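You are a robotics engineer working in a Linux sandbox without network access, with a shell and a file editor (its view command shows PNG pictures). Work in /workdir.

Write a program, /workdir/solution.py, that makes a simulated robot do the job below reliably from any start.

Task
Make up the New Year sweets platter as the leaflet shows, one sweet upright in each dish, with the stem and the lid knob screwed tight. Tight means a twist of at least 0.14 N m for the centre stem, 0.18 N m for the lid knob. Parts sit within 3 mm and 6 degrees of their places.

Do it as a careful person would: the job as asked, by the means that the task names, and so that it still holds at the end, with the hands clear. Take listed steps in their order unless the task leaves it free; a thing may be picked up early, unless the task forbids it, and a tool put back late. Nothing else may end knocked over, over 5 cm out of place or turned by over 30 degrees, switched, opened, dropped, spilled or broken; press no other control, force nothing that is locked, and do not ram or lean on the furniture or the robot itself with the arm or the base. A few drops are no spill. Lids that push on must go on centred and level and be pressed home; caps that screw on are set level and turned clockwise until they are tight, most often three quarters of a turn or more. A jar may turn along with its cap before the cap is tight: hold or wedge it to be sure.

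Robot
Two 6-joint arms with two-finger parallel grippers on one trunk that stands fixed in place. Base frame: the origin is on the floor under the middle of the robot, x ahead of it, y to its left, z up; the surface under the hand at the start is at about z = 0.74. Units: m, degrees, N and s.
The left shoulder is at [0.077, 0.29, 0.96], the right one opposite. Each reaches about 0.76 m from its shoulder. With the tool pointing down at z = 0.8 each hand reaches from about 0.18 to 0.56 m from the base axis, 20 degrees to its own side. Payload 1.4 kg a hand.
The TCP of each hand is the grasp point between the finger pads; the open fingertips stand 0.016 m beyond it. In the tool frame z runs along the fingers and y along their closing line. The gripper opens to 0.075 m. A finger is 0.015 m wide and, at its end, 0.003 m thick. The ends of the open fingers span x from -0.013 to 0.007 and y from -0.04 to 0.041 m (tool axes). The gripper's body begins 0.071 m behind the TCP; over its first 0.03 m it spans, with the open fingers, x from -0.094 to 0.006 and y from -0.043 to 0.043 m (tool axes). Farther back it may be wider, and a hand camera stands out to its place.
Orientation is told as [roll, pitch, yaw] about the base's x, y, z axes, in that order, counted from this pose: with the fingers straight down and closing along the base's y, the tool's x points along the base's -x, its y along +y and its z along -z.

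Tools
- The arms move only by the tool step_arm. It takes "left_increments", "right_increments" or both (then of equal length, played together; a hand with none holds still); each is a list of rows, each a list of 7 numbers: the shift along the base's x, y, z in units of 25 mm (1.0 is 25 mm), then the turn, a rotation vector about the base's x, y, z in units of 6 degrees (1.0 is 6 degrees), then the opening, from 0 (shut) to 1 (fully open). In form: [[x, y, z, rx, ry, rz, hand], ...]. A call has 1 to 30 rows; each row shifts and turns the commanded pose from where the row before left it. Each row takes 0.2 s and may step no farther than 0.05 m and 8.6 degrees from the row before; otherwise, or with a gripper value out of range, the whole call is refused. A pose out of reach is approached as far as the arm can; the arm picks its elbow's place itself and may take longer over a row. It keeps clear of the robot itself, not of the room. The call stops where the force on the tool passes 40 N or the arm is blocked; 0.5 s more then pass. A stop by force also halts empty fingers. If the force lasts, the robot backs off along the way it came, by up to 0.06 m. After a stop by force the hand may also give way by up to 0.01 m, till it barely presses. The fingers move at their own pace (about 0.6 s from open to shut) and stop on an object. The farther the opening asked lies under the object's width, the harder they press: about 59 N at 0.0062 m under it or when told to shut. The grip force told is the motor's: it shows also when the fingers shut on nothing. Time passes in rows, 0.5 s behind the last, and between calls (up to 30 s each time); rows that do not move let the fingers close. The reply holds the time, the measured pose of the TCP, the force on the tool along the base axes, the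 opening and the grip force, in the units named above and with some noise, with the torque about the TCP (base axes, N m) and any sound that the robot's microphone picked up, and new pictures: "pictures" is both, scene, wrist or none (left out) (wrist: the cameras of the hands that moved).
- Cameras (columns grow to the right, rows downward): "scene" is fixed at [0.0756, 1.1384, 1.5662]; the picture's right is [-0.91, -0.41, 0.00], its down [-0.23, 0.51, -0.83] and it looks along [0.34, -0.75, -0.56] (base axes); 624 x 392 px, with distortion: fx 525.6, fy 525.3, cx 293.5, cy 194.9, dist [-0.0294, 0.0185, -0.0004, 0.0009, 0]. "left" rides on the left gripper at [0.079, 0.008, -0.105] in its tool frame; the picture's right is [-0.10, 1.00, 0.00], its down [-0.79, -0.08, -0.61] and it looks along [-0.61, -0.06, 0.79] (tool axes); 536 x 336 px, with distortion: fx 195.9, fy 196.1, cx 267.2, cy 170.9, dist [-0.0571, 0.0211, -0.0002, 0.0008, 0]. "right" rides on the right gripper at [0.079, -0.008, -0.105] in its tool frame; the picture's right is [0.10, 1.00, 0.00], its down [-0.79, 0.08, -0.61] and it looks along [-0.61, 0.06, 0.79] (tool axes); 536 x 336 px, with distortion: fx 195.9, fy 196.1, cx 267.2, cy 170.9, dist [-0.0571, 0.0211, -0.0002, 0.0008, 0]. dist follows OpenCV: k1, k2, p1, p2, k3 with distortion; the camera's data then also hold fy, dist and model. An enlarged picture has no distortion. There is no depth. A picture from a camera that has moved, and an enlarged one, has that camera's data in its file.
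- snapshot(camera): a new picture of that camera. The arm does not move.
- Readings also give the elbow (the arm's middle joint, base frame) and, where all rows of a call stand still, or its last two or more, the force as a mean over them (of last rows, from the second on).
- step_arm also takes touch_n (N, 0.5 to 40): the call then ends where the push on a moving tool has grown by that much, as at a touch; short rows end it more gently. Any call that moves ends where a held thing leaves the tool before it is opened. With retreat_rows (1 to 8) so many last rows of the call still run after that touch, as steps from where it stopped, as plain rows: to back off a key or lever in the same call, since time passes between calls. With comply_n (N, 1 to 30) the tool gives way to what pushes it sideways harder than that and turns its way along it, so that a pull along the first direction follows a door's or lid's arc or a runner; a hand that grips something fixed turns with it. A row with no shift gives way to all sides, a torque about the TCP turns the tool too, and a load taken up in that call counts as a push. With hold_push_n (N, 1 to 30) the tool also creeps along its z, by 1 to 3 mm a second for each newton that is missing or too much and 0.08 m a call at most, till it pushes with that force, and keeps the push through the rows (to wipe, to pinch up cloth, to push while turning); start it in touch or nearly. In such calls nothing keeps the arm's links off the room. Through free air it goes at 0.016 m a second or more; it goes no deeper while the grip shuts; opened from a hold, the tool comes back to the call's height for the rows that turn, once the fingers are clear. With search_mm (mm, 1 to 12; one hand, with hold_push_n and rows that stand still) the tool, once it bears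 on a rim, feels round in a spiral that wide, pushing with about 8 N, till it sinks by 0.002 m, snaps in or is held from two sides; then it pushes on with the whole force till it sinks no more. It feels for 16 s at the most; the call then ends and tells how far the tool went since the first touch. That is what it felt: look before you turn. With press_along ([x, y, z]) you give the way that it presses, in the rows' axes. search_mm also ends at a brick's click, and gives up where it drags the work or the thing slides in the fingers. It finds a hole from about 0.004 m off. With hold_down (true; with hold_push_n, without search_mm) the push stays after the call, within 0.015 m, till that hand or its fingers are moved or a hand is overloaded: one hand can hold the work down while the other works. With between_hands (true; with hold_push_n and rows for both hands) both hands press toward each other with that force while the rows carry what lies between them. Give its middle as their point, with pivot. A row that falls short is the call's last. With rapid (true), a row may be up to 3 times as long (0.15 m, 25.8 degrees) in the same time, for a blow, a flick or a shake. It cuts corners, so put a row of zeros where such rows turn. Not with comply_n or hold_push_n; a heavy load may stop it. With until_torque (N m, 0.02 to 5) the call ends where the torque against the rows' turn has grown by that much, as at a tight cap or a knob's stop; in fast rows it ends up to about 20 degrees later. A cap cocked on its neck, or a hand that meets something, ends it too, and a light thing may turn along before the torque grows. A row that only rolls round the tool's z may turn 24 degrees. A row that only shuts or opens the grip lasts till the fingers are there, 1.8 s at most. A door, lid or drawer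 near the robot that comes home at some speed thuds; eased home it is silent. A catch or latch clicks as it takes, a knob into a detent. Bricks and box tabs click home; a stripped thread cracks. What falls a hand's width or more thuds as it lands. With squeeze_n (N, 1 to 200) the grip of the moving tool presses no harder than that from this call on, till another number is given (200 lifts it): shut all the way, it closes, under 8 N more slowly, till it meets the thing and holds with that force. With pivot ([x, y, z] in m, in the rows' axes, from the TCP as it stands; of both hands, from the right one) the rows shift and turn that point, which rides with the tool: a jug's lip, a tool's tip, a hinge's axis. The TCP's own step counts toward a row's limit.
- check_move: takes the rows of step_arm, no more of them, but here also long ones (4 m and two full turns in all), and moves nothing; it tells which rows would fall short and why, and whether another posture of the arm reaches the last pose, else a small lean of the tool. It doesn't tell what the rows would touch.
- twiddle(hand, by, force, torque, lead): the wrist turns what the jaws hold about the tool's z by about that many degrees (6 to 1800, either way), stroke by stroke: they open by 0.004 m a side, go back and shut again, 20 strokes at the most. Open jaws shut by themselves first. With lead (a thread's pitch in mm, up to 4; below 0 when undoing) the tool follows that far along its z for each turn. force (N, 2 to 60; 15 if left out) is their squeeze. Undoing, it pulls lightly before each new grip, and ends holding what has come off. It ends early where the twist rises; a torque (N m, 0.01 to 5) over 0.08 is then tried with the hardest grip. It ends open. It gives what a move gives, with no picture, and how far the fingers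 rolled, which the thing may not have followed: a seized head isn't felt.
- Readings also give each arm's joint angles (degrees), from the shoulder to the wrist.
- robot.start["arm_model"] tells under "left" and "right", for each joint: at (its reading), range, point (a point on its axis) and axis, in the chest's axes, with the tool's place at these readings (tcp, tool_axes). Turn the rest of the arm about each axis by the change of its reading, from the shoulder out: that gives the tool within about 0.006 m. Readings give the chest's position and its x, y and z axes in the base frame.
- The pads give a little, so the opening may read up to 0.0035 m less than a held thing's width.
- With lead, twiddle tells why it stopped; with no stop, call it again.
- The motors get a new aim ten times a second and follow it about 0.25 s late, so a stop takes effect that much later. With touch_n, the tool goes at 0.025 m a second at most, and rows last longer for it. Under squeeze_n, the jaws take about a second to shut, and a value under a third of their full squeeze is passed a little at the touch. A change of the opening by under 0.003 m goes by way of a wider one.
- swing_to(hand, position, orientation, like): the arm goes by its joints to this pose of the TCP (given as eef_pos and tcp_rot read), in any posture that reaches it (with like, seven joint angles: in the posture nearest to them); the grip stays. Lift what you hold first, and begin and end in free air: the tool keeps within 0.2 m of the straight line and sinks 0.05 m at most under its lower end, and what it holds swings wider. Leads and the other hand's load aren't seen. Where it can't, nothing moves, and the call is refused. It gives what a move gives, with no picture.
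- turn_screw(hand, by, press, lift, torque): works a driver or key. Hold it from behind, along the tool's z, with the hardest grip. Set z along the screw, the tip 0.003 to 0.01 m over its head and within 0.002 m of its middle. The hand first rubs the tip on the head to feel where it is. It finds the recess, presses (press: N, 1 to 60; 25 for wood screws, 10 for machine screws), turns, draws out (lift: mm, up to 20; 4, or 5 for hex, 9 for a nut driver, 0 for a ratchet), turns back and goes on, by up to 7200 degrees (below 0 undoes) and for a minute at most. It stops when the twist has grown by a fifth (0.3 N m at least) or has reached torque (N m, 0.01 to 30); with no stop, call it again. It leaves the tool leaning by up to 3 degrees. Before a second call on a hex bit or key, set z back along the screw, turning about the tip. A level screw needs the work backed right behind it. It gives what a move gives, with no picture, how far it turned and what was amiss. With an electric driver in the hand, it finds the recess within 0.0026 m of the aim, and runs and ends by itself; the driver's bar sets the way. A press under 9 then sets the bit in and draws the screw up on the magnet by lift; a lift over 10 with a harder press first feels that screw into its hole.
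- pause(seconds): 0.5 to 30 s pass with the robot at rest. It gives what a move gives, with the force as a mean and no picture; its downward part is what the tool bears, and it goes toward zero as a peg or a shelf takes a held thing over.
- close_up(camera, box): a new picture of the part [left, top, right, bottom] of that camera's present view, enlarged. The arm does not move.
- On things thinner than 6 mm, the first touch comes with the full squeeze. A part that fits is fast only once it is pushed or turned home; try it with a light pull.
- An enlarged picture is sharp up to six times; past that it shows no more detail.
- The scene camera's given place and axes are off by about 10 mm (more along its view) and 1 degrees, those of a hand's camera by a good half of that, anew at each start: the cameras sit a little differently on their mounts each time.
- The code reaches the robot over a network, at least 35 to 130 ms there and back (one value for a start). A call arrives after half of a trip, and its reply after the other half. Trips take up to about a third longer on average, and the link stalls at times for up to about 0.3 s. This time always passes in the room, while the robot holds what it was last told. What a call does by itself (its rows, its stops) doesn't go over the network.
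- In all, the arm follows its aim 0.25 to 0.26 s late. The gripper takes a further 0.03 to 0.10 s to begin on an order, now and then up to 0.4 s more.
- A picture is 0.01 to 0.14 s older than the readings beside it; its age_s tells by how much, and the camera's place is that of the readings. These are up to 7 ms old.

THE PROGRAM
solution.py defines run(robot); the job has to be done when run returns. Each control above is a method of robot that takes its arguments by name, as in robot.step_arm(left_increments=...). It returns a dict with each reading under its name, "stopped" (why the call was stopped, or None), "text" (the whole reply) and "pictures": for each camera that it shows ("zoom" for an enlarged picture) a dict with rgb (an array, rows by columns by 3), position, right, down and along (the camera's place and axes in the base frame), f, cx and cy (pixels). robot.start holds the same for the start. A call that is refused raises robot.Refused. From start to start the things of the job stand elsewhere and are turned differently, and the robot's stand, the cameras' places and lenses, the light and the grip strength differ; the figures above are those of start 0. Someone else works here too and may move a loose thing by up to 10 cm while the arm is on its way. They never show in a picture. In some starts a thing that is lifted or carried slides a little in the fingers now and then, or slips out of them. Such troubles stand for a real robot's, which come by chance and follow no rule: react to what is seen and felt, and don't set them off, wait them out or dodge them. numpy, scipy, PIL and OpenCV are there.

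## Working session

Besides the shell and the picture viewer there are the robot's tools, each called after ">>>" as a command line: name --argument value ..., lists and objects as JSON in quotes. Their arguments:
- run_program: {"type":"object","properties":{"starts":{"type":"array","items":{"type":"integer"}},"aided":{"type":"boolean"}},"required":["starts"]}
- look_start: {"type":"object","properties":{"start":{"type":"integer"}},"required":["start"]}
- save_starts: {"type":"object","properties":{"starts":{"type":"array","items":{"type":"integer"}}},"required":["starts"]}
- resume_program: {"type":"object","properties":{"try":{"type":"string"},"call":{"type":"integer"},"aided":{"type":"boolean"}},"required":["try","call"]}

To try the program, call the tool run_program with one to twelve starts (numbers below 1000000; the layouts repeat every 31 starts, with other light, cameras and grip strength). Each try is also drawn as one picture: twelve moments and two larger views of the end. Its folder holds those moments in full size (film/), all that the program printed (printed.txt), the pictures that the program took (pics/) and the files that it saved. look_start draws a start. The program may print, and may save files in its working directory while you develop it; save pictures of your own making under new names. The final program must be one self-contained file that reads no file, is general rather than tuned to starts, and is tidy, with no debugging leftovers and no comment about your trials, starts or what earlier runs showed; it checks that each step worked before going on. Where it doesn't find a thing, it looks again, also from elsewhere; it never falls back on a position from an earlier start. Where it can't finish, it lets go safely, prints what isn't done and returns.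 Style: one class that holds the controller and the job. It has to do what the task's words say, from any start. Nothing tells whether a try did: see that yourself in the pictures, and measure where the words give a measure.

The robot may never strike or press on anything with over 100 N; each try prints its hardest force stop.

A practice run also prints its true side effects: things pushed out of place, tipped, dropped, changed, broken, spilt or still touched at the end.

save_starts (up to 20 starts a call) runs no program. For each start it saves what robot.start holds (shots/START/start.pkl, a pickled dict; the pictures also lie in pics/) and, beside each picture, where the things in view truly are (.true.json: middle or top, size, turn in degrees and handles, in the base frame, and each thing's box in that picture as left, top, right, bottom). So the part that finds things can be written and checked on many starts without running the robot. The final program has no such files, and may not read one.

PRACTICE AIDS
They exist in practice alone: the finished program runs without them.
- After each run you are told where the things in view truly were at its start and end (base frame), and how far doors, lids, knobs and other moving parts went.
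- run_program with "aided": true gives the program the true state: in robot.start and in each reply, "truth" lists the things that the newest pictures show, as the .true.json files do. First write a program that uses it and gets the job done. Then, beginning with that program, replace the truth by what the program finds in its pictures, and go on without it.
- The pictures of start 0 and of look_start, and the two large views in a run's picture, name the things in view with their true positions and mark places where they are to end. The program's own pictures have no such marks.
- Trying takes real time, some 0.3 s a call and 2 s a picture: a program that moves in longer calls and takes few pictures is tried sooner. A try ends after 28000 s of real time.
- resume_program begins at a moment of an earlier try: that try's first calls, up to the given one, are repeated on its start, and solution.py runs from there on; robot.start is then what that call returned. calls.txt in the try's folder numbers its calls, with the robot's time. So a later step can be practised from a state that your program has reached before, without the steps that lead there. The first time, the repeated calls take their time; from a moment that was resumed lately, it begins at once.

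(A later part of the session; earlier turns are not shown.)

```bash
cd /workdir && cat src/a_geometry.py src/b_shapes.py
```

```text
"""Makes up the New Year sweets platter, guided by the two hand cameras."""
from itertools import product
from types import SimpleNamespace

import cv2
import numpy as np

# ---------------------------------------------------------------- geometry

DEG = np.pi / 180
UP = np.array([0.0, 0.0, 1.0])
TABLE = 0.74


def rotation(vector):
    return cv2.Rodrigues(np.array(vector, float))[0]


def turn_of(R):
    return cv2.Rodrigues(np.array(R, float))[0].ravel()


def rx(angle):
    return rotation([angle, 0, 0])


def ry(angle):
    return rotation([0, angle, 0])


def rz(angle):
    return rotation([0, 0, angle])


def pose(position=(0, 0, 0), R=np.eye(3)):
    T = np.eye(4)
    T[:3, :3], T[:3, 3] = R, position
    return T


def inverse(T):
    return pose(-T[:3, :3].T @ T[:3, 3], T[:3, :3].T)


def apply(T, points):
    return np.asarray(points) @ T[:3, :3].T + T[:3, 3]


def moved(T, step):
    """T shifted by step[:3] and turned about its own origin by step[3:], in the outer axes."""
    return pose(T[:3, 3] + step[:3], rotation(step[3:]) @ T[:3, :3])


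def step_between(A, B):
    return np.r_[B[:3, 3] - A[:3, 3], turn_of(B[:3, :3] @ A[:3, :3].T)]


def raised(T, height):
    return pose(T[:3, 3] + height * UP, T[:3, :3])


def standing(xy, yaw=0.0):
    return pose([*xy, TABLE], rz(yaw))


def heading(T):
    return np.arctan2(T[1, 0] - T[0, 1], T[0, 0] + T[1, 1])


def lean_of(T):
    return np.arccos(np.clip(T[2, 2], -1, 1))


def apart(A, B):
    """The level distance between two poses."""
    return np.linalg.norm(A[:2, 3] - B[:2, 3])


def wrapped(angle, period=2 * np.pi):
    return (angle + period / 2) % period - period / 2


def unit(v):
    return v / np.linalg.norm(v, axis=-1, keepdims=True)


def skew(v):
    return np.array([[0, -v[2], v[1]], [v[2], 0, -v[0]], [-v[1], v[0], 0]])


# ---------------------------------------------------------------- the arms

SIDES = {"left": 1.0, "right": -1.0}
DOWN = np.diag([-1.0, 1.0, -1.0])
WRIST_TO_TCP = np.array([0.044, 0.0, 0.1663])
UPPER_ARM, FOREARM, WRIST_DROP = 0.264, np.array([0.245, 0.0, 0.06]), 0.074
JOINT_LOW = np.array([-148, -88, 24, -88, 2, -118]) * DEG
JOINT_HIGH = np.array([173, 118, 175, 88, 178, 118]) * DEG
LINK_MASSES = np.array([1.4, 1.0, 0.45, 0.4, 0.7])


def arm_base(side):
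    return np.array([0.06, 0.3 * SIDES[side], 0.96])


def bearing(side, T):
    x, y = T[:2, 3] - arm_base(side)[:2]
    return np.arctan2(y, x)


def chain(side, q):
    """The tool's pose, and a point on and the direction of each joint's axis."""
    s, base = SIDES[side], arm_base(side)
    swing = rz(-s * q[0])
    shoulder = base + 0.02 * swing[:, 0]
    elbow = shoulder + UPPER_ARM * (swing @ ry(q[1]))[:, 2]
    wrist = elbow + swing @ ry(q[1] + q[2] - np.pi / 2) @ FOREARM
    pitched = swing @ ry(q[1] + q[2] + q[3] - np.pi)
    hand = wrist - WRIST_DROP * pitched[:, 2]
    leant = pitched @ rx(s * (q[4] - np.pi / 2))
    R = leant @ rz(s * q[5]) @ DOWN
    points = np.array([base, shoulder, elbow, wrist, hand, hand])
    axes = np.array([-s * UP, swing[:, 1], swing[:, 1], swing[:, 1], s * pitched[:, 0], s * leant[:, 2]])
    return pose(hand + R @ WRIST_TO_TCP, R), points, axes


def forward(side, q):
    return chain(side, q)[0]


def jacobian(side, q, point):
    """How a body that rides on the tool shifts at this point, and turns, with each joint."""
    _, points, axes = chain(side, q)
    return np.vstack([np.cross(axes, point - points).T, axes.T])


def joints_at(side, T, straightest=0.0):
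    """The joint angles for a tool pose; where it is too far, the elbow goes as straight as allowed."""
    s, R = SIDES[side], T[:3, :3]
    hand = T[:3, 3] - R @ WRIST_TO_TCP - arm_base(side)
    swing = np.arctan2(hand[1], hand[0])
    M = rz(-swing) @ R @ DOWN
    pitch = np.arctan2(M[0, 2], M[2, 2])
    out = np.hypot(hand[0], hand[1]) - 0.02 + WRIST_DROP * np.sin(pitch)
    up = hand[2] + WRIST_DROP * np.cos(pitch)
    a, b, crook = UPPER_ARM, np.linalg.norm(FOREARM), np.arctan2(FOREARM[2], FOREARM[0])
    bend = max(straightest - crook, np.arccos(np.clip((out * out + up * up - a * a - b * b) / (2 * a * b), -1, 1)))
    shoulder = np.arctan2(out, up) - np.arctan2(b * np.sin(bend), a + b * np.cos(bend))
    elbow = bend + crook
    return np.array([-s * swing, shoulder, elbow, pitch + np.pi - shoulder - elbow,
                     np.pi / 2 - s * np.arcsin(np.clip(M[1, 2], -1, 1)), s * np.arctan2(M[1, 0], M[1, 1])])


def joint_room(q):
    return min((q - JOINT_LOW).min(), (JOINT_HIGH - q).min())


def gravity_torques(side, q):
    T, points, axes = chain(side, q)
    centres = np.vstack([(points[1:5] + points[2:]) / 2, points[5] + 0.06 * T[:3, 2]])
    weights = np.triu(np.ones((6, 5)), -1) * LINK_MASSES * 9.81
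    levers = weights @ centres - weights.sum(1)[:, None] * points
    return (axes * np.cross(levers, -UP)).sum(1)


def read_pose(reply, side):
    roll, pitch, yaw = np.array(reply[side + "_tcp_rot"]) * DEG
    return pose(reply[side + "_eef_pos"], rz(yaw) @ ry(pitch) @ rx(roll) @ DOWN)


def read_joints(reply, side):
    """The joint readings, with their rounding evened out by the tool's pose."""
    q = np.delete(reply[side + "_joint angles"], 2) * DEG
    T = forward(side, q)
    weight = 1 / np.repeat([1.5e-4, 7e-4], 3)
    A = np.vstack([jacobian(side, q, T[:3, 3]) * weight[:, None], np.eye(6) / 6e-4])
    b = np.r_[step_between(T, read_pose(reply, side)) * weight, np.zeros(6)]
    return q + np.linalg.lstsq(A, b, rcond=None)[0]


def tool_axes(yaw, tilt=0.0):
    """Fingers down and closing level, leant by tilt so that they point out along yaw."""
    return rz(yaw) @ ry(-tilt) @ DOWN


def sweep(side, A, B):
    """Tool poses from A to B that swing round the shoulder and keep a held thing level."""
    base, ends = arm_base(side)[:2], []
    for T in (A, B):
        x, y = T[:2, 3] - base
        swing, twist = np.arctan2(y, x), heading(T[:3, :3] @ DOWN)
        lean = turn_of(rz(-twist) @ T[:3, :3] @ DOWN)
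        ends.append(np.r_[swing, np.hypot(x, y), T[2, 3], swing + wrapped(twist - swing), lean])
    count = int(np.linalg.norm((ends[1] - ends[0]) / [0.07, 0.035, 0.035, 0.13, 0.13, 0.13, 0.13])) + 2
    return [pose([*(base + out * rz(swing)[:2, 0]), z], rz(twist) @ rotation(lean) @ DOWN)
            for swing, out, z, twist, *lean in np.linspace(*ends, count)]


# The readings come from the motors. The tool lies off them by the gears' give and play, which are
# the robot's own, and by errors that are measured anew each time: the joints' zeros (0:6), the
# camera's seat (6:12) and the arm's seat (12:17).
GIVE = np.array([0, 0.048, 0, 0.62, 1.68, 0]) * DEG
PLAY = np.array([0.18, 0.089, 0.034, 0.058, 0.086, 0.1]) * DEG
ERROR_MEANS = np.r_[np.zeros(16), -1.0 * DEG]
ERROR_SPREADS = np.r_[[3 * DEG] * 6, [0.008] * 3, [0.6 * DEG] * 3, [0.012] * 3, 0.3 * DEG, 0.45 * DEG]
ERROR_DRIFTS = np.r_[[0.04 * DEG] * 6, np.zeros(11)]


def arm_seat(side, errors):
    base = pose(arm_base(side))
    return moved(base, np.r_[errors[12:17], 0]) @ inverse(base)


def true_tool(side, bent, errors):
    """The tool's true pose for joint readings that give and play have been added to."""
    return arm_seat(side, errors) @ forward(side, bent + errors[:6])


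def sensitivity(side, bent, errors, mount, point):
    """How a thing that the camera sees at this point seems to shift and turn with each error."""
    tool = true_tool(side, bent, errors)

    def about(centre):
        return np.block([[np.eye(3), skew(centre - point)], [np.zeros((3, 3)), np.eye(3)]])

    return np.hstack([jacobian(side, bent + errors[:6], apply(inverse(arm_seat(side, errors)), point)),
                      about(apply(tool, mount[:3, 3] + errors[6:9])) @ np.kron(np.eye(2), tool[:3, :3]),
                      about(arm_base(side))[:, :5]])


def rough_readings(side, T, errors):
    return joints_at(side, inverse(arm_seat(side, errors)) @ T, JOINT_LOW[2] + errors[2] + 2 * DEG) - errors[:6]


def readings_for(side, T, errors):
    """The joint readings at which the tool truly has this pose, or comes near it."""
    q = rough_readings(side, T, errors)
    return np.clip(q - GIVE * gravity_torques(side, q), JOINT_LOW + 1.5 * DEG, JOINT_HIGH - 1.5 * DEG)


def friction_lag(side, q):
    """How far a joint's aim must lead it to make it move."""
    return np.array([0.36, 0.3 + 0.105 * abs(gravity_torques(side, q)[1]), 0.95, 0.8, 0.72, 0.68]) * DEG


# ---------------------------------------------------------------- the things and the hand
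# A thing's frame has its origin under its middle, with z up. A dish's x points to its curved wall,
# an ingot's x along its length and the platter's x through a bay that takes a cream dish.

PLATTER_RADIUS, RIM_BORE, RIM_TOP, RIB_TOP, FLOOR, HUB_TOP = 0.1189, 0.1108, 0.0157, 0.0142, 0.006, 0.0115
DISH_ARC, DISH_MIDDLE, DISH_FLAT, DISH_GAP, DISH_WALL, DISH_TOP = 0.1074, 0.0655, 0.0236, 0.0021, 0.0026, 0.024
LID_TOP, BOSS_TOP, STUD_LENGTH, THREAD_LENGTH = 0.038, 0.051, 0.0125, 0.004
LEAFLET_FOOT = np.array([[0.15, 0.21, 0], [0, 0.21, 0], [0, -0.21, 0], [0.15, -0.21, 0]])
DISHES, SWEETS, SMALL = ("cream", "green"), ("jelly", "ingot"), ("jelly", "ingot", "stem", "knob")

# socket: the height of the part that meets its seat first; folds: in how many turns it looks the same;
# patch: the tint, radius and height of its telling colour.
KINDS = {key: SimpleNamespace(name=name, count=count, radius=radius, socket=socket, folds=folds, patch=patch)
         for key, name, count, radius, socket, folds, patch in [
    ("platter", "platter", 1, 0.119, 0, 6, ("red", 0.11, 0.01)),
    ("stem", "centre stem", 1, 0.013, 0, 24, ("gold", 0.014, 0.022)),
    ("cream", "cream dish", 3, 0.058, 0, 1, ("pale", 0.04, 0.015)),
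    ("green", "green dish", 3, 0.058, 0, 1, ("green", 0.04, 0.015)),
    ("jelly", "jelly cup", 3, 0.022, 0, 24, ("gold", 0.018, 0.025)),
    ("ingot", "chocolate ingot", 3, 0.024, 0, 2, ("gold", 0.018, 0.016)),
    ("lid", "lid", 1, 0.118, LID_TOP, 24, ("red", 0.014, 0.046)),
    ("knob", "lid knob", 1, 0.014, 0, 24, ("gold", 0.014, 0.013))]}

# Mixes of red, green and blue that rise into a thing, whatever lies behind it.
RED, GOLD, WHITE = (0.7, -0.7, 0), (0, 1, -1.3), (-0.3, 0.3, 1)
GREEN, ORANGE, GREY = (-1, 0.8, 0.2), (0.7, 0, -1), (-1, -0.5, 2)
LIGHT, DARK, LIT_RED, LIT_GREEN = (0.4, 0.7, 0.7), (-0.4, -0.7, -0.7), (1, -0.2, -0.2), (0.2, 1, 0.6)


def ring(radius, z, across=None, corners=48):
    a = np.linspace(0, 2 * np.pi, corners + 1)
    return np.c_[radius * np.cos(a), (across or radius) * np.sin(a), np.full(len(a), z)]


def dome(radius, z0, z1):
    return [ring(radius * np.cos(a), z0 + (z1 - z0) * np.sin(a)) for a in (0, 0.3, 0.6, 0.9, 1.2, 1.5)]


def petal(inset, z):
    """A dish's outline, anticlockwise."""
    radius, flat, gap = DISH_ARC - inset, DISH_FLAT + inset, DISH_GAP + inset
    half = (flat / 2 - gap) / np.cos(30 * DEG)
    a = np.linspace(-1, 1, 25) * (30 * DEG - np.arcsin(gap / radius))
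    xy = np.vstack([[flat, -half], np.c_[radius * np.cos(a), radius * np.sin(a)], [flat, half], [flat, -half]])
    return np.c_[xy - [DISH_MIDDLE, 0], np.full(len(xy), z)]


def trace(line, count):
    """Evenly spaced points along a line of corners, and its direction at each."""
    s = np.r_[0, np.cumsum(np.linalg.norm(np.diff(line, axis=0), axis=1))]
    at = (np.arange(count) + 0.5) / count * s[-1]
    ahead, here, behind = (np.transpose([np.interp(at + d * s[-1] / count, s, c) for c in line.T])
                           for d in (0.3, 0, -0.3))
    return here, unit(ahead - behind)


def crease(line, count, colour, sign=1, facing=(-2, 2)):
    """Edge rows along a level line: point, direction, the way the colour rises, the colour,
    and the range in which the line's right-hand side must face the eye for the edge to show."""
    points, along = trace(line, count)
    return np.c_[points, along, sign * np.cross(UP, along), np.tile(np.r_[colour, facing], (count, 1))]


def lump(lines, colour, count):
    """A convex body whose outline is an edge."""
    return np.vstack(lines), colour, count


# A finger's cuts: tool z, its two edges in x, its inner and outer face beyond half the opening.
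FINGER = np.array([[0.016, 0.0052, -0.0069, 0.0003, 0.0029], [-0.007, 0.006, -0.0255, 0.0003, 0.0062],
                   [-0.032, 0.006, -0.0524, 0.003, 0.02], [-0.06, 0.006, -0.08, 0.003, 0.03]])


def finger_lumps(width, pieces=3):
    cuts = [[[x, width / 2 + y, z] for x, y in product(sizes[:2], sizes[2:])] for z, *sizes in FINGER]
    return [np.vstack(cuts[k:k + 2]) * [1, side, 1] for k in range(pieces) for side in (1, -1)]


def hand_points(width):
    """Points all over the hand and its camera, in the tool's frame."""
    def block(*spans, pitch=0.011):
        axes = [np.linspace(low, high, int((high - low) / pitch) + 2) for low, high in spans]
        return np.stack(np.meshgrid(*axes), -1).reshape(-1, 3)

    cuts = [[np.interp(-z, -FINGER[:, 0], sizes) for sizes in FINGER.T] for z in np.arange(0.016, -0.06, -0.005)]
    finger = np.vstack([block((x1, x0), (y0, y1), (z, z), pitch=0.007) for z, x0, x1, y0, y1 in cuts])
    finger += [0, width / 2, 0]
    half = max(0.05, width / 2 + 0.033)
    return np.vstack([finger, finger * [1, -1, 1], block((-0.094, 0.006), (-half, half), (-0.07, -0.06)),
                      block((-0.075, -0.013), (-0.031, 0.031), (-0.2, -0.08), pitch=0.03),
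                      block((0.0, 0.102), (-0.023, 0.023), (-0.133, -0.103), pitch=0.016)])


def looks():
    """For each kind, its creases and its lumps."""
    rim, bore = petal(0, DISH_TOP), petal(DISH_WALL, DISH_TOP)
    edge, turned_to, turned_away = ring(PLATTER_RADIUS, RIM_TOP, corners=120), (0.15, 2), (-2, -0.1)
    ribs = [crease(np.array([[r0, y, RIB_TOP], [r1, y, RIB_TOP]]) @ rz(a).T, 12, LIGHT, 1, turned_to)
            for a in np.arange(30, 360, 60) * DEG for r0, r1, y in ((0.026, 0.1, -0.0004), (0.1, 0.026, 0.0004))]
    return dict(
        platter=([crease(edge, 110, RED, 1, (-2, 0.05)), crease(edge, 110, LIT_RED, 1, (0.2, 2)),
                  crease(ring(RIM_BORE, RIM_TOP, corners=120), 90, LIGHT, -1, (-2, -0.2)),
                  crease(ring(0.0201, HUB_TOP), 24, LIGHT, 1, turned_to), *ribs], []),
        cream=([crease(rim, 80, WHITE), crease(bore, 70, LIGHT, -1, turned_away)], []),
        green=([crease(rim, 80, GREEN, 1, (-2, 0.1)), crease(rim, 80, LIT_GREEN, 1, (0.1, 2)),
                crease(bore, 70, LIT_GREEN, -1, turned_away), crease(petal(0, 0), 40, GREEN, 1, turned_to)], []),
        jelly=([crease(ring(0.022, 0.032), 36, WHITE), crease(ring(0.0182, 0.032), 30, ORANGE)],
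               [lump([ring(0.0146, 0), ring(0.0195, 0.03)], ORANGE, 40),
                lump([ring(0.022, 0.032), ring(0.022, 0.031)], None, 0)]),
        ingot=([], [lump([ring(0.0168, 0, 0.0111), ring(0.021, 0.0167, 0.0139)], GOLD, 50),
                    lump([ring(0.024, 0.0202, 0.0165), ring(0.0213, 0.0222, 0.0149)], GOLD, 60),
                    lump(dome(0.0108, 0.0202, 0.031), GOLD, 30)]),
        knob=([], [lump([ring(0.0134, 0), ring(0.0134, 0.0125), *dome(0.012, 0.0125, 0.024)], GOLD, 60)]),
        stem=([], [lump([ring(0.0121, 0), ring(0.0121, 0.0378)], GOLD, 60),
                   lump([ring(0.0026, 0.038), ring(0.0026, 0.0655), ring(0.0015, 0.0675)], GREY, 24)]),
        lid=([crease(ring(0.0039, BOSS_TOP), 10, RED, -1)],
             [lump([ring(0.015, LID_TOP), ring(0.015, BOSS_TOP)], RED, 36)]),
        skirt=([], [lump([ring(r, z, corners=120) for r, z in ((0.1179, 0), (0.1179, 0.0337), (0.109, LID_TOP))],
                         GREY, 90)]),
        leaflet=([crease(LEAFLET_FOOT, 120, GREY)], []),
        fingers=([], [lump([piece], DARK, 50) for piece in finger_lumps(0.075)]))


def reliefs():
    """For each kind, level lines with their width as seen from above; no width means filled."""
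    dish = [(petal(0, 0.003), 0), (petal(DISH_WALL / 2, DISH_TOP), DISH_WALL)]
    ribs = [(np.array([[0, 0, RIB_TOP], [RIM_BORE, 0, RIB_TOP]]) @ rz(a).T, 0.003) for a in np.arange(30, 360, 60) * DEG]
    return dict(platter=[(ring(PLATTER_RADIUS, FLOOR), 0), (ring(0.115, RIM_TOP), 0.008), (ring(0.003, 0.024), 0), *ribs],
                cream=dish, green=dish, jelly=[(ring(0.022, 0.032), 0)],
                ingot=[(ring(0.024, 0.022, 0.0165), 0), (ring(0.011, 0.031), 0)], knob=[(ring(0.014, 0.026), 0)],
                stem=[(ring(0.0124, 0.038), 0), (ring(0.003, 0.068), 0)],
                lid=[(ring(0.118, LID_TOP), 0), (ring(0.015, BOSS_TOP), 0)])


LOOKS, RELIEFS = looks(), reliefs()


def body_points(kind):
    """Points round a thing's top and foot."""
    top = np.vstack([trace(line, 40)[0] for line, _ in RELIEFS[kind]])
    return np.vstack([top, top * [1, 1, 0]])


def contours(eye, lumps):
    """Edge rows along the outline that a union of convex lumps shows to the eye."""
    ahead = unit(-eye)
    across = unit(np.cross(ahead, [0.01, 0.02, 1]))
    axes = np.c_[across, np.cross(ahead, across), ahead]

    def flat(points):
        p = (points - eye) @ axes
        return p[:, :2] / np.maximum(p[:, 2:], 1e-3)

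    hulls = [p[cv2.convexHull(np.float32(1000 * flat(p)), returnPoints=False)[:, 0]] for p, _, _ in lumps]
    hulls = [np.vstack([h, h[:1]]) for h in hulls]
    rows = []
    for hull, (body, colour, count) in zip(hulls, lumps):
        if colour is None:
            continue
        points, along = trace(hull, count)
        shown = np.ones(count, bool)
        for other in (flat(h) for h in hulls if h is not hull):
            sides, offsets = unit(np.diff(other, axis=0)), flat(points)[:, None] - other[:-1]
            shown &= (sides[:, 0] * offsets[..., 1] - sides[:, 1] * offsets[..., 0]).min(1) < -0.001
        rows.append(np.c_[points, along, unit(body.mean(0) - points), np.tile(colour, (count, 1))][shown])
    return rows


def edges(parts, eye):
    """The edges that a rigid group of (look, pose) shows to an eye, both in the group's frame."""
    rows = []
    for look, T in parts:
        (creases, lumps), own_eye = LOOKS[look], apply(inverse(T), eye)
        found = contours(own_eye, lumps) if lumps else []
        if creases:
            c = np.vstack(creases)
            facing = (np.cross(c[:, 3:6], UP) * unit(own_eye - c[:, :3])).sum(1)
            found.append(c[(facing > c[:, 12]) & (facing <= c[:, 13]), :12])
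        e = np.vstack(found)
        rows.append(np.c_[apply(T, e[:, :3]), e[:, 3:6] @ T[:3, :3].T, e[:, 6:9] @ T[:3, :3].T, e[:, 9:]])
    return np.vstack(rows)


def alone(kind):
    return [(look, np.eye(4)) for look in (("lid", "skirt") if kind == "lid" else (kind,))]
```

```bash
cd /workdir && cat src/c_vision.py src/d_plan.py
```

```text
# ---------------------------------------------------------------- measuring in pictures


def camera_pose(picture):
    U, _, V = np.linalg.svd(np.c_[picture["right"], picture["down"], picture["along"]])
    return pose(picture["position"], U @ V)


def project(view, points):
    p = (np.asarray(points) - view.T[:3, 3]) @ view.T[:3, :3]
    x, y = p[..., 0] / np.maximum(p[..., 2], 1e-3), p[..., 1] / np.maximum(p[..., 2], 1e-3)
    k1, k2, p1, p2, k3 = view.dist
    r2 = np.minimum(x * x + y * y, 4.0)
    gain = 1 + r2 * (k1 + r2 * (k2 + r2 * k3))
    bent = x * gain + 2 * p1 * x * y + p2 * (r2 + 2 * x * x), y * gain + p1 * (r2 + 2 * y * y) + 2 * p2 * x * y
    return np.stack(bent, -1) * view.focal + view.centre


def rays(view, pixels):
    K = np.array([[view.focal[0], 0, view.centre[0]], [0, view.focal[1], view.centre[1]], [0, 0, 1]])
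    xy = cv2.undistortPoints(np.reshape(pixels, (-1, 1, 2)).astype(float), K, view.dist)[:, 0]
    return np.c_[xy, np.ones(len(xy))] @ view.T[:3, :3].T


def on_level(view, pixels, z):
    """Where the rays through these pixels meet the level z."""
    r = rays(view, pixels)
    return view.T[:3, 3] + r * ((z - view.T[2, 3]) / np.minimum(r[:, 2], -1e-3))[:, None]


def pixels_per_metre(view, T):
    return view.focal[0] / max(0.05, (T[:3, 3] - view.T[:3, 3]) @ view.T[:3, 2])


def sample(image, pixels):
    pixels = np.float32(pixels)
    return cv2.remap(image, pixels[..., 0], pixels[..., 1], cv2.INTER_LINEAR)


def paint(view, image, points, value, margin):
    """Fills the outline that these points have in the picture, widened by margin (pixels)."""
    hull = cv2.convexHull(np.int32(np.clip(project(view, points), -3000, 3000)))
    cv2.fillConvexPoly(image, hull, value)
    cv2.polylines(image, [hull], True, value, 2 * int(margin) + 1)


def beside_hand(view, tool, width):
    """1 where the picture shows something else than its own hand."""
    free = np.pad(np.ones(np.subtract(view.image.shape[:2], 4), np.float32), 2)
    half = max(0.05, width / 2 + 0.035)
    for piece in finger_lumps(width) + [np.array([*product((-0.094, 0.008), (-half, half), (-0.09, -0.058))])]:
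        paint(view, free, apply(tool, piece), 0, 0.009 * view.focal[0])
    return free


def edges_in(view, parts, T):
    """A thing's edge points, their pixels, the picture's direction in which the colour rises, the colour."""
    rows = edges(parts, apply(inverse(T), view.T[:3, 3]))
    points = apply(T, rows[:, :3])
    pixels = project(view, points)
    along, rise = (project(view, points + 1e-4 * rows[:, k:k + 3] @ T[:3, :3].T) - pixels for k in (3, 6))
    normals = unit(along[:, ::-1] * [1, -1] + 1e-12)
    return points, pixels, normals * np.sign((normals * rise).sum(1))[:, None], rows[:, 9:12]


def search(view, parts, guesses, reach, grain=0.0012):
    """The guess whose edges lie best on the picture's when slid by up to reach, and its score (0 to 1)."""
    density = pixels_per_metre(view, guesses[0])
    scale = min(1.0, 1 / (grain * density))
    span = int(reach * density * scale) + 1
    small = cv2.GaussianBlur(cv2.resize(view.image, None, fx=scale, fy=scale, interpolation=cv2.INTER_AREA), (0, 0), 0.8)
    gain = cv2.resize(view.free, small.shape[1::-1]) / (cv2.GaussianBlur(small.mean(2), (0, 0), 2) + 20)
    slopes, best = {}, (-1, guesses[0])
    for T in guesses:
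        _, pixels, normals, colours = edges_in(view, parts, T)
        total = np.zeros((2 * span + 1,) * 2, np.float32)
        for (u, v), (nx, ny), colour in zip(np.int32(np.round((pixels + 0.5) * scale - 0.5)) + span, np.float32(normals), map(tuple, colours)):
            if colour not in slopes:
                slopes[colour] = [np.pad(g * gain / 0.04, 2 * span) for g in np.gradient(small @ np.float32(colour))]
            if 0 <= v < small.shape[0] + 2 * span and 0 <= u < small.shape[1] + 2 * span:
                gy, gx = (g[v:v + 2 * span + 1, u:u + 2 * span + 1] for g in slopes[colour])
                total += np.clip(gx * nx + gy * ny - 0.5 * np.abs(gx * ny - gy * nx), 0, 1)
        v, u = np.unravel_index(total.argmax(), total.shape)
        if total[v, u] / len(pixels) > best[0]:
            middle = T[:3, 3] + 0.02 * UP
            shifted = on_level(view, project(view, middle) + np.array([u - span, v - span]) / scale, middle[2])[0]
            best = total[v, u] / len(pixels), pose(T[:3, 3] + shifted - middle, T[:3, :3])
    return best[1], best[0]


def fit(view, parts, T, spread, slack=0.002, cover=None):
    """Draws a thing's edges onto the picture's, from a pose that is at most about slack off.
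    spread holds the six standard deviations by which the pose may leave T.
    cover tells for each pixel the height of the top of whatever else lies there."""
    density, start, prior = pixels_per_metre(view, T), T, np.diag(1 / np.square(spread))
    finest = max(1.0, 0.0003 * density)
    for window in np.r_[np.geomspace(max(2.0, slack * density), finest, 5), finest]:
        points, pixels, normals, colours = edges_in(view, parts, T)
        pitch = max(0.5, window / 6)
        offsets = np.arange(-int(2.5 * window / pitch) - 2, int(2.5 * window / pitch) + 3) * pitch
        lines = pixels[:, None] + normals[:, None] * offsets[:, None]
        along = normals[:, None, ::-1] * [1, -1]
        profiles = sum(sample(view.image, lines + k * 2 * pitch * along) for k in (-1, 0, 1)) / 3
        rise = np.gradient(np.einsum("nsk,nk->ns", profiles, colours), pitch, axis=1) / (profiles.mean((1, 2)) + 20)[:, None]
        free = sample(view.free, lines) > 0.99
        shown = free[:, len(offsets) // 2] & (cover is None or sample(cover, pixels[None])[0] < points[:, 2] + 0.004)
        before, here, after = rise[:, :-2], rise[:, 1:-1], rise[:, 2:]
        peaks = np.maximum(here, 0) * (here >= before) * (here >= after) * free[:, 1:-1] * shown[:, None]
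        places = offsets[1:-1] + pitch * np.clip((before - after) / np.minimum(2 * (before + after) - 4 * here, -1e-9), -0.5, 0.5)
        J = np.stack([((project(view, apply(moved(T, 1e-5 * e) @ inverse(T), points)) - pixels) * normals).sum(1) / 1e-5
                      for e in np.eye(6)], 1)
        step, each = np.zeros(6), np.arange(len(points))
        for _ in range(4):
            pick = (peaks * np.exp(-0.5 * ((places - (J @ step)[:, None]) / window) ** 2)).argmax(1)
            found, strength = places[each, pick], peaks[each, pick]
            for _ in range(2):
                weights = np.minimum(1, strength / 0.04) ** 2 / (1 + ((found - J @ step) / (0.4 * window)) ** 2) / (0.5 * window) ** 2
                information = J.T @ (J * weights[:, None])
                step = np.linalg.solve(information + prior, J.T @ (weights * found) - prior @ step_between(start, T))
        T = moved(T, step)
    agree = (np.abs(found - J @ step) < 1.2 * finest) & (strength > 0.02)
    return SimpleNamespace(T=T, information=information, shown=shown.mean(), match=agree.sum() / max(12, shown.sum()),
                           pixels=pixels[shown], found=(pixels + normals * found[:, None])[shown], agree=agree[shown], normals=normals[shown], weights=weights[shown])


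def tints(view):
    """Masks of the picture's colours, judged against the table's wood."""
    levels = np.log(cv2.GaussianBlur(view.image, (0, 0), 0.8) + 8)
    red, yellow = levels[..., 0] - levels[..., 1], levels[..., 1] - levels[..., 2]
    wood = (np.abs(red - 0.1) < 0.17) & (np.abs(yellow - 0.28) < 0.17) & (levels[..., 1] > 4.3)
    if wood.any():
        red, yellow = red - np.median(red[wood]), yellow - np.median(yellow[wood])
    return dict(red=(red > 0.45) & (yellow < 0), green=red < -0.35, pale=(yellow < -0.055) & (np.abs(red + 0.1) < 0.1),
                gold=(yellow > 0.25) | ((yellow > 0.1) & (red > 0.12)))


def patches(view, kind):
    """The places where the picture has a patch of this kind's colour and size, the clearest first."""
    (tint, radius, height), pitch = KINDS[kind].patch, 0.004
    x, y = np.mgrid[0.1:0.9:pitch, -0.8:0.85:pitch]
    points = np.stack([x, y, np.full(x.shape, TABLE + height)], -1)
    pixels = project(view, points)
    seen = sample(view.free, pixels) * (np.linalg.norm(points - view.T[:3, 3], axis=-1) < 0.6)
    tinted = sample(np.float32(tints(view)[tint]), pixels) * seen
    inner, outer = (cv2.GaussianBlur(tinted, (0, 0), k * radius / pitch)
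                    / np.maximum(cv2.GaussianBlur(seen, (0, 0), k * radius / pitch), 0.5) for k in (0.5, 1.2))
    excess = inner - outer
    peaks = (excess > 0.12) & (excess >= cv2.dilate(excess, np.ones((int(radius / pitch) * 2 + 1,) * 2)))
    return points[peaks][np.argsort(-excess[peaks])][:12] - height * UP


def turns_to_try(kind):
    folds = KINDS[kind].folds
    return [0.0] if folds == 24 else (np.arange(24 // folds) - 12 // folds) * 15 * DEG


def fit_nearby(view, parts, T, turns, reach, spread, cover=None, grain=0.0012):
    """The best fit from T turned by any of these angles and slid by up to reach; None if nothing lies there."""
    fits = []
    for sector in np.array_split(turns, 3 if len(turns) > 3 else 1):
        slid, score = search(view, parts, [moved(T, np.r_[0, 0, 0, 0, 0, a]) for a in sector], reach, grain)
        fits += [fit(view, parts, slid, spread, 0.0025, cover)] if score > 0.12 else []
    return max(fits, key=lambda f: f.match, default=None)


def candidates(view, kind, room):
    """Fits of this kind to those of the picture's patches that don't lie on the leaflet."""
    spread, reach = [0.005, 0.005, 0.002, 0.01, 0.01, yaw_spread(kind)], 0.3 * KINDS[kind].patch[1] + 0.005
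    fits = [fit_nearby(view, alone(kind), pose(place), turns_to_try(kind), reach, spread, grain=0.0017)
            for place in patches(view, kind) if clearance(room, np.linspace(view.T[:3, 3], place + 0.01 * UP, 40)) > 0]
    return [f for f in fits if f and f.shown > 0.5]


def yaw_spread(kind):
    return 1e-4 if KINDS[kind].folds == 24 else 0.15


def doubt_of(view, kind, fitted):
    """A fit's covariance, which allows for blur and for errors of shape."""
    ray, small = fitted.T[:3, 3] - view.T[:3, 3], kind in SMALL
    noise = np.linalg.inv(fitted.information + np.diag([1, 1, 1] + [1e4 if small else 1] * 2 + [1]))
    noise += np.diag(np.square([0.0004] * 3 + [1.0 if small else 0.006] * 2 + [0.006]))
    blur = 0.2 / (KINDS[kind].radius * pixels_per_metre(view, fitted.T))
    noise[:3, :3] += np.outer(ray, ray) * (0.002 + blur + 0.03 * small + 0.01 * (kind == "lid")) ** 2
    return noise


def sighting(view, thing, fitted):
    """A fit and its weight in the camera's frame."""
    noise = doubt_of(view, thing.kind, fitted)
    axes = np.kron(np.eye(2), view.T[:3, :3])
    return SimpleNamespace(view=view, thing=thing, T=inverse(view.T) @ fitted.T, weight=axes.T @ np.linalg.inv(noise) @ axes)


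# ---------------------------------------------------------------- room, grasps and seats

CELL, MAP_CORNER, MAP_SIZE = 0.002, np.array([0.0, -0.9]), np.array([500, 900])


def cells(points):
    return np.int32(np.clip(np.round((points[..., :2] - MAP_CORNER) / CELL), 0, MAP_SIZE - 1))


def height_map(things, margin):
    """The height of what stands on each cell of the table, with everything widened by margin."""
    lines = []
    for thing in things:
        if lean_of(thing.T) < 20 * DEG:
            lines += [(apply(thing.T, line), width) for line, width in RELIEFS[thing.kind]]
        else:
            points = apply(thing.T, body_points(thing.kind))
            hull = points[cv2.convexHull(cells(points), returnPoints=False)[:, 0]]
            lines.append((np.c_[hull[:, :2], np.full(len(hull), points[:, 2].max())], 0))
    ground = np.full(MAP_SIZE, TABLE, np.float32)
    for line, width in sorted(lines, key=lambda item: item[0][:, 2].max()):
        corners, top = [cells(line)[:, ::-1].copy()], float(line[:, 2].max())
        if not width:
            cv2.fillPoly(ground, corners, top)
        cv2.polylines(ground, corners, True, top, max(1, round((width + 2 * margin) / CELL)))
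    return ground


def leaflet_room(leaflet):
    """Heights that keep the hands off the leaflet, which leans back from its foot."""
    x, y = np.indices(MAP_SIZE) * CELL + (MAP_CORNER - leaflet[:2, 3])[:, None, None]
    return np.float32(TABLE + np.clip((x + 0.004) * 1.6, 0, 0.3) * (np.abs(y) < LEAFLET_FOOT[0, 1] + 0.002))


def clearance(ground, points):
    return (points[..., 2] - ground[tuple(np.moveaxis(cells(points), -1, 0))]).min()


def distance_to_track(points, a, b):
    along = np.clip((points[..., :2] - a) @ (b - a) / max((b - a) @ (b - a), 1e-9), 0, 1)
    return np.linalg.norm(points[..., :2] - a - along[..., None] * (b - a), axis=-1)


def pinches(places, tip_height, width, gaps, squeeze, tilts=(-10, 0, 10, 20, 30, 38, 45, 50)):
    """Grasps in a thing's frame at places (x, y, heading, drawback). The fingers close level, across the
    heading, end tip_height over the thing's foot, and stand open by gaps to take it and to let it go."""
    hands = [hand_points(width + gap) for gap in gaps]
    return [SimpleNamespace(
        tool=pose([x, y, tip_height + 0.008 * (np.cos(tilt) + max(np.sin(tilt), -np.sin(tilt) / 2))],
                  tool_axes(yaw, tilt)) @ pose([0.003, 0, -0.008]),
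        width=width, openings=width + np.array(gaps), hands=hands, squeeze=squeeze,
        drawback=drawback + abs(tilt - 15 * DEG))
        for (x, y, yaw, drawback), tilt in product(places, np.array(tilts) * DEG)]


def grasps():
    arc = [(*(rz(a) @ [DISH_ARC - DISH_WALL / 2, 0, 0] - [DISH_MIDDLE, 0, 0])[:2], a + turn, 2 * abs(a))
           for a in np.array([0, -13, 13]) * DEG for turn in (np.pi / 2, -np.pi / 2)]
    sides = [(*(rz(s * 30 * DEG) @ [0.072, -s * (DISH_GAP + DISH_WALL / 2), 0] - [DISH_MIDDLE, 0, 0])[:2],
              s * 30 * DEG + turn, 0.3) for s in (1, -1) for turn in (0, np.pi)]
    rim = [(*rz(a * DEG)[:2, 0] * 0.1149, a * DEG + turn, 0)
           for a in (*range(-10, 350, 60), *range(10, 360, 60)) for turn in (np.pi / 2, -np.pi / 2)]
    dish, middle = pinches(arc + sides, 0.0125, 0.0036, (0.024, 0.01), 30), [(0, 0, 0, 0)]
    return dict(platter=pinches(rim, 0.008, 0.0098, (0.022, 0.016), 30, (0, 10, 20, 30)), cream=dish, green=dish,
                jelly=pinches(middle, 0.021, 0.043, (0.024, 0.01), 10),
                ingot=pinches(middle, 0.011, 0.032, (0.024, 0.009), 10)
                + pinches([(0, 0, np.pi / 2, 0.8)], 0.012, 0.047, (0.022, 0.007), 10),
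                stem=pinches(middle, 0.017, 0.0235, (0.026, 0.018), 25)
                + pinches([(0, 0, 0, 1.5)], 0.022, 0.0235, (0.014, 0.012), 25),
                knob=pinches(middle, 0.0035, 0.027, (0.024, 0.016), 25),
                lid=pinches(middle, LID_TOP + 0.0025, 0.0285, (0.024, 0.016), 40))


GRASPS = grasps()
SCREW_GRASPS = dict(stem=pinches([(0, 0, 0, 0)], 0.017, 0.0235, (0.026, 0.016), 12, [15])[0],
                    knob=pinches([(0, 0, 0, 0)], 0.0045, 0.027, (0.024, 0.014), 12, [15])[0])


def landing_offsets():
    """Where to try a landing, along and across the fingers' plane; the likeliest first."""
    offsets = np.array([[i + j % 2 / 2, j * 0.87, 0] for i, j in product(range(-5, 6), range(-3, 4))]) * 0.0013
    return offsets[np.argsort(np.linalg.norm(offsets * [1, 1.7, 0], axis=1))][:30]


def seats():
    """The leaflet's places in the platter's frame. A thing is guided from entry above its seat
    and comes to rest at rest above it."""
    def seat(kind, T, entry=0.0, rest=0.0):
        return SimpleNamespace(kind=kind, T=T, entry=entry, rest=rest, thing=None)

    found = [seat("stem", pose(HUB_TOP * UP), STUD_LENGTH, THREAD_LENGTH),
             seat("lid", pose(RIM_TOP * UP), BOSS_TOP - LID_TOP + STUD_LENGTH),
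             seat("knob", pose((RIM_TOP + BOSS_TOP) * UP), STUD_LENGTH, THREAD_LENGTH)]
    for k in range(6):
        bay = pose(FLOOR * UP, rz(k * 60 * DEG)) @ pose([DISH_MIDDLE, 0, 0])
        found += [seat(DISHES[k % 2], bay, RIB_TOP - FLOOR),
                  seat(SWEETS[k % 2], bay @ pose([0.002, 0, 0.002], rz(np.pi / 2)))]
    return found
```

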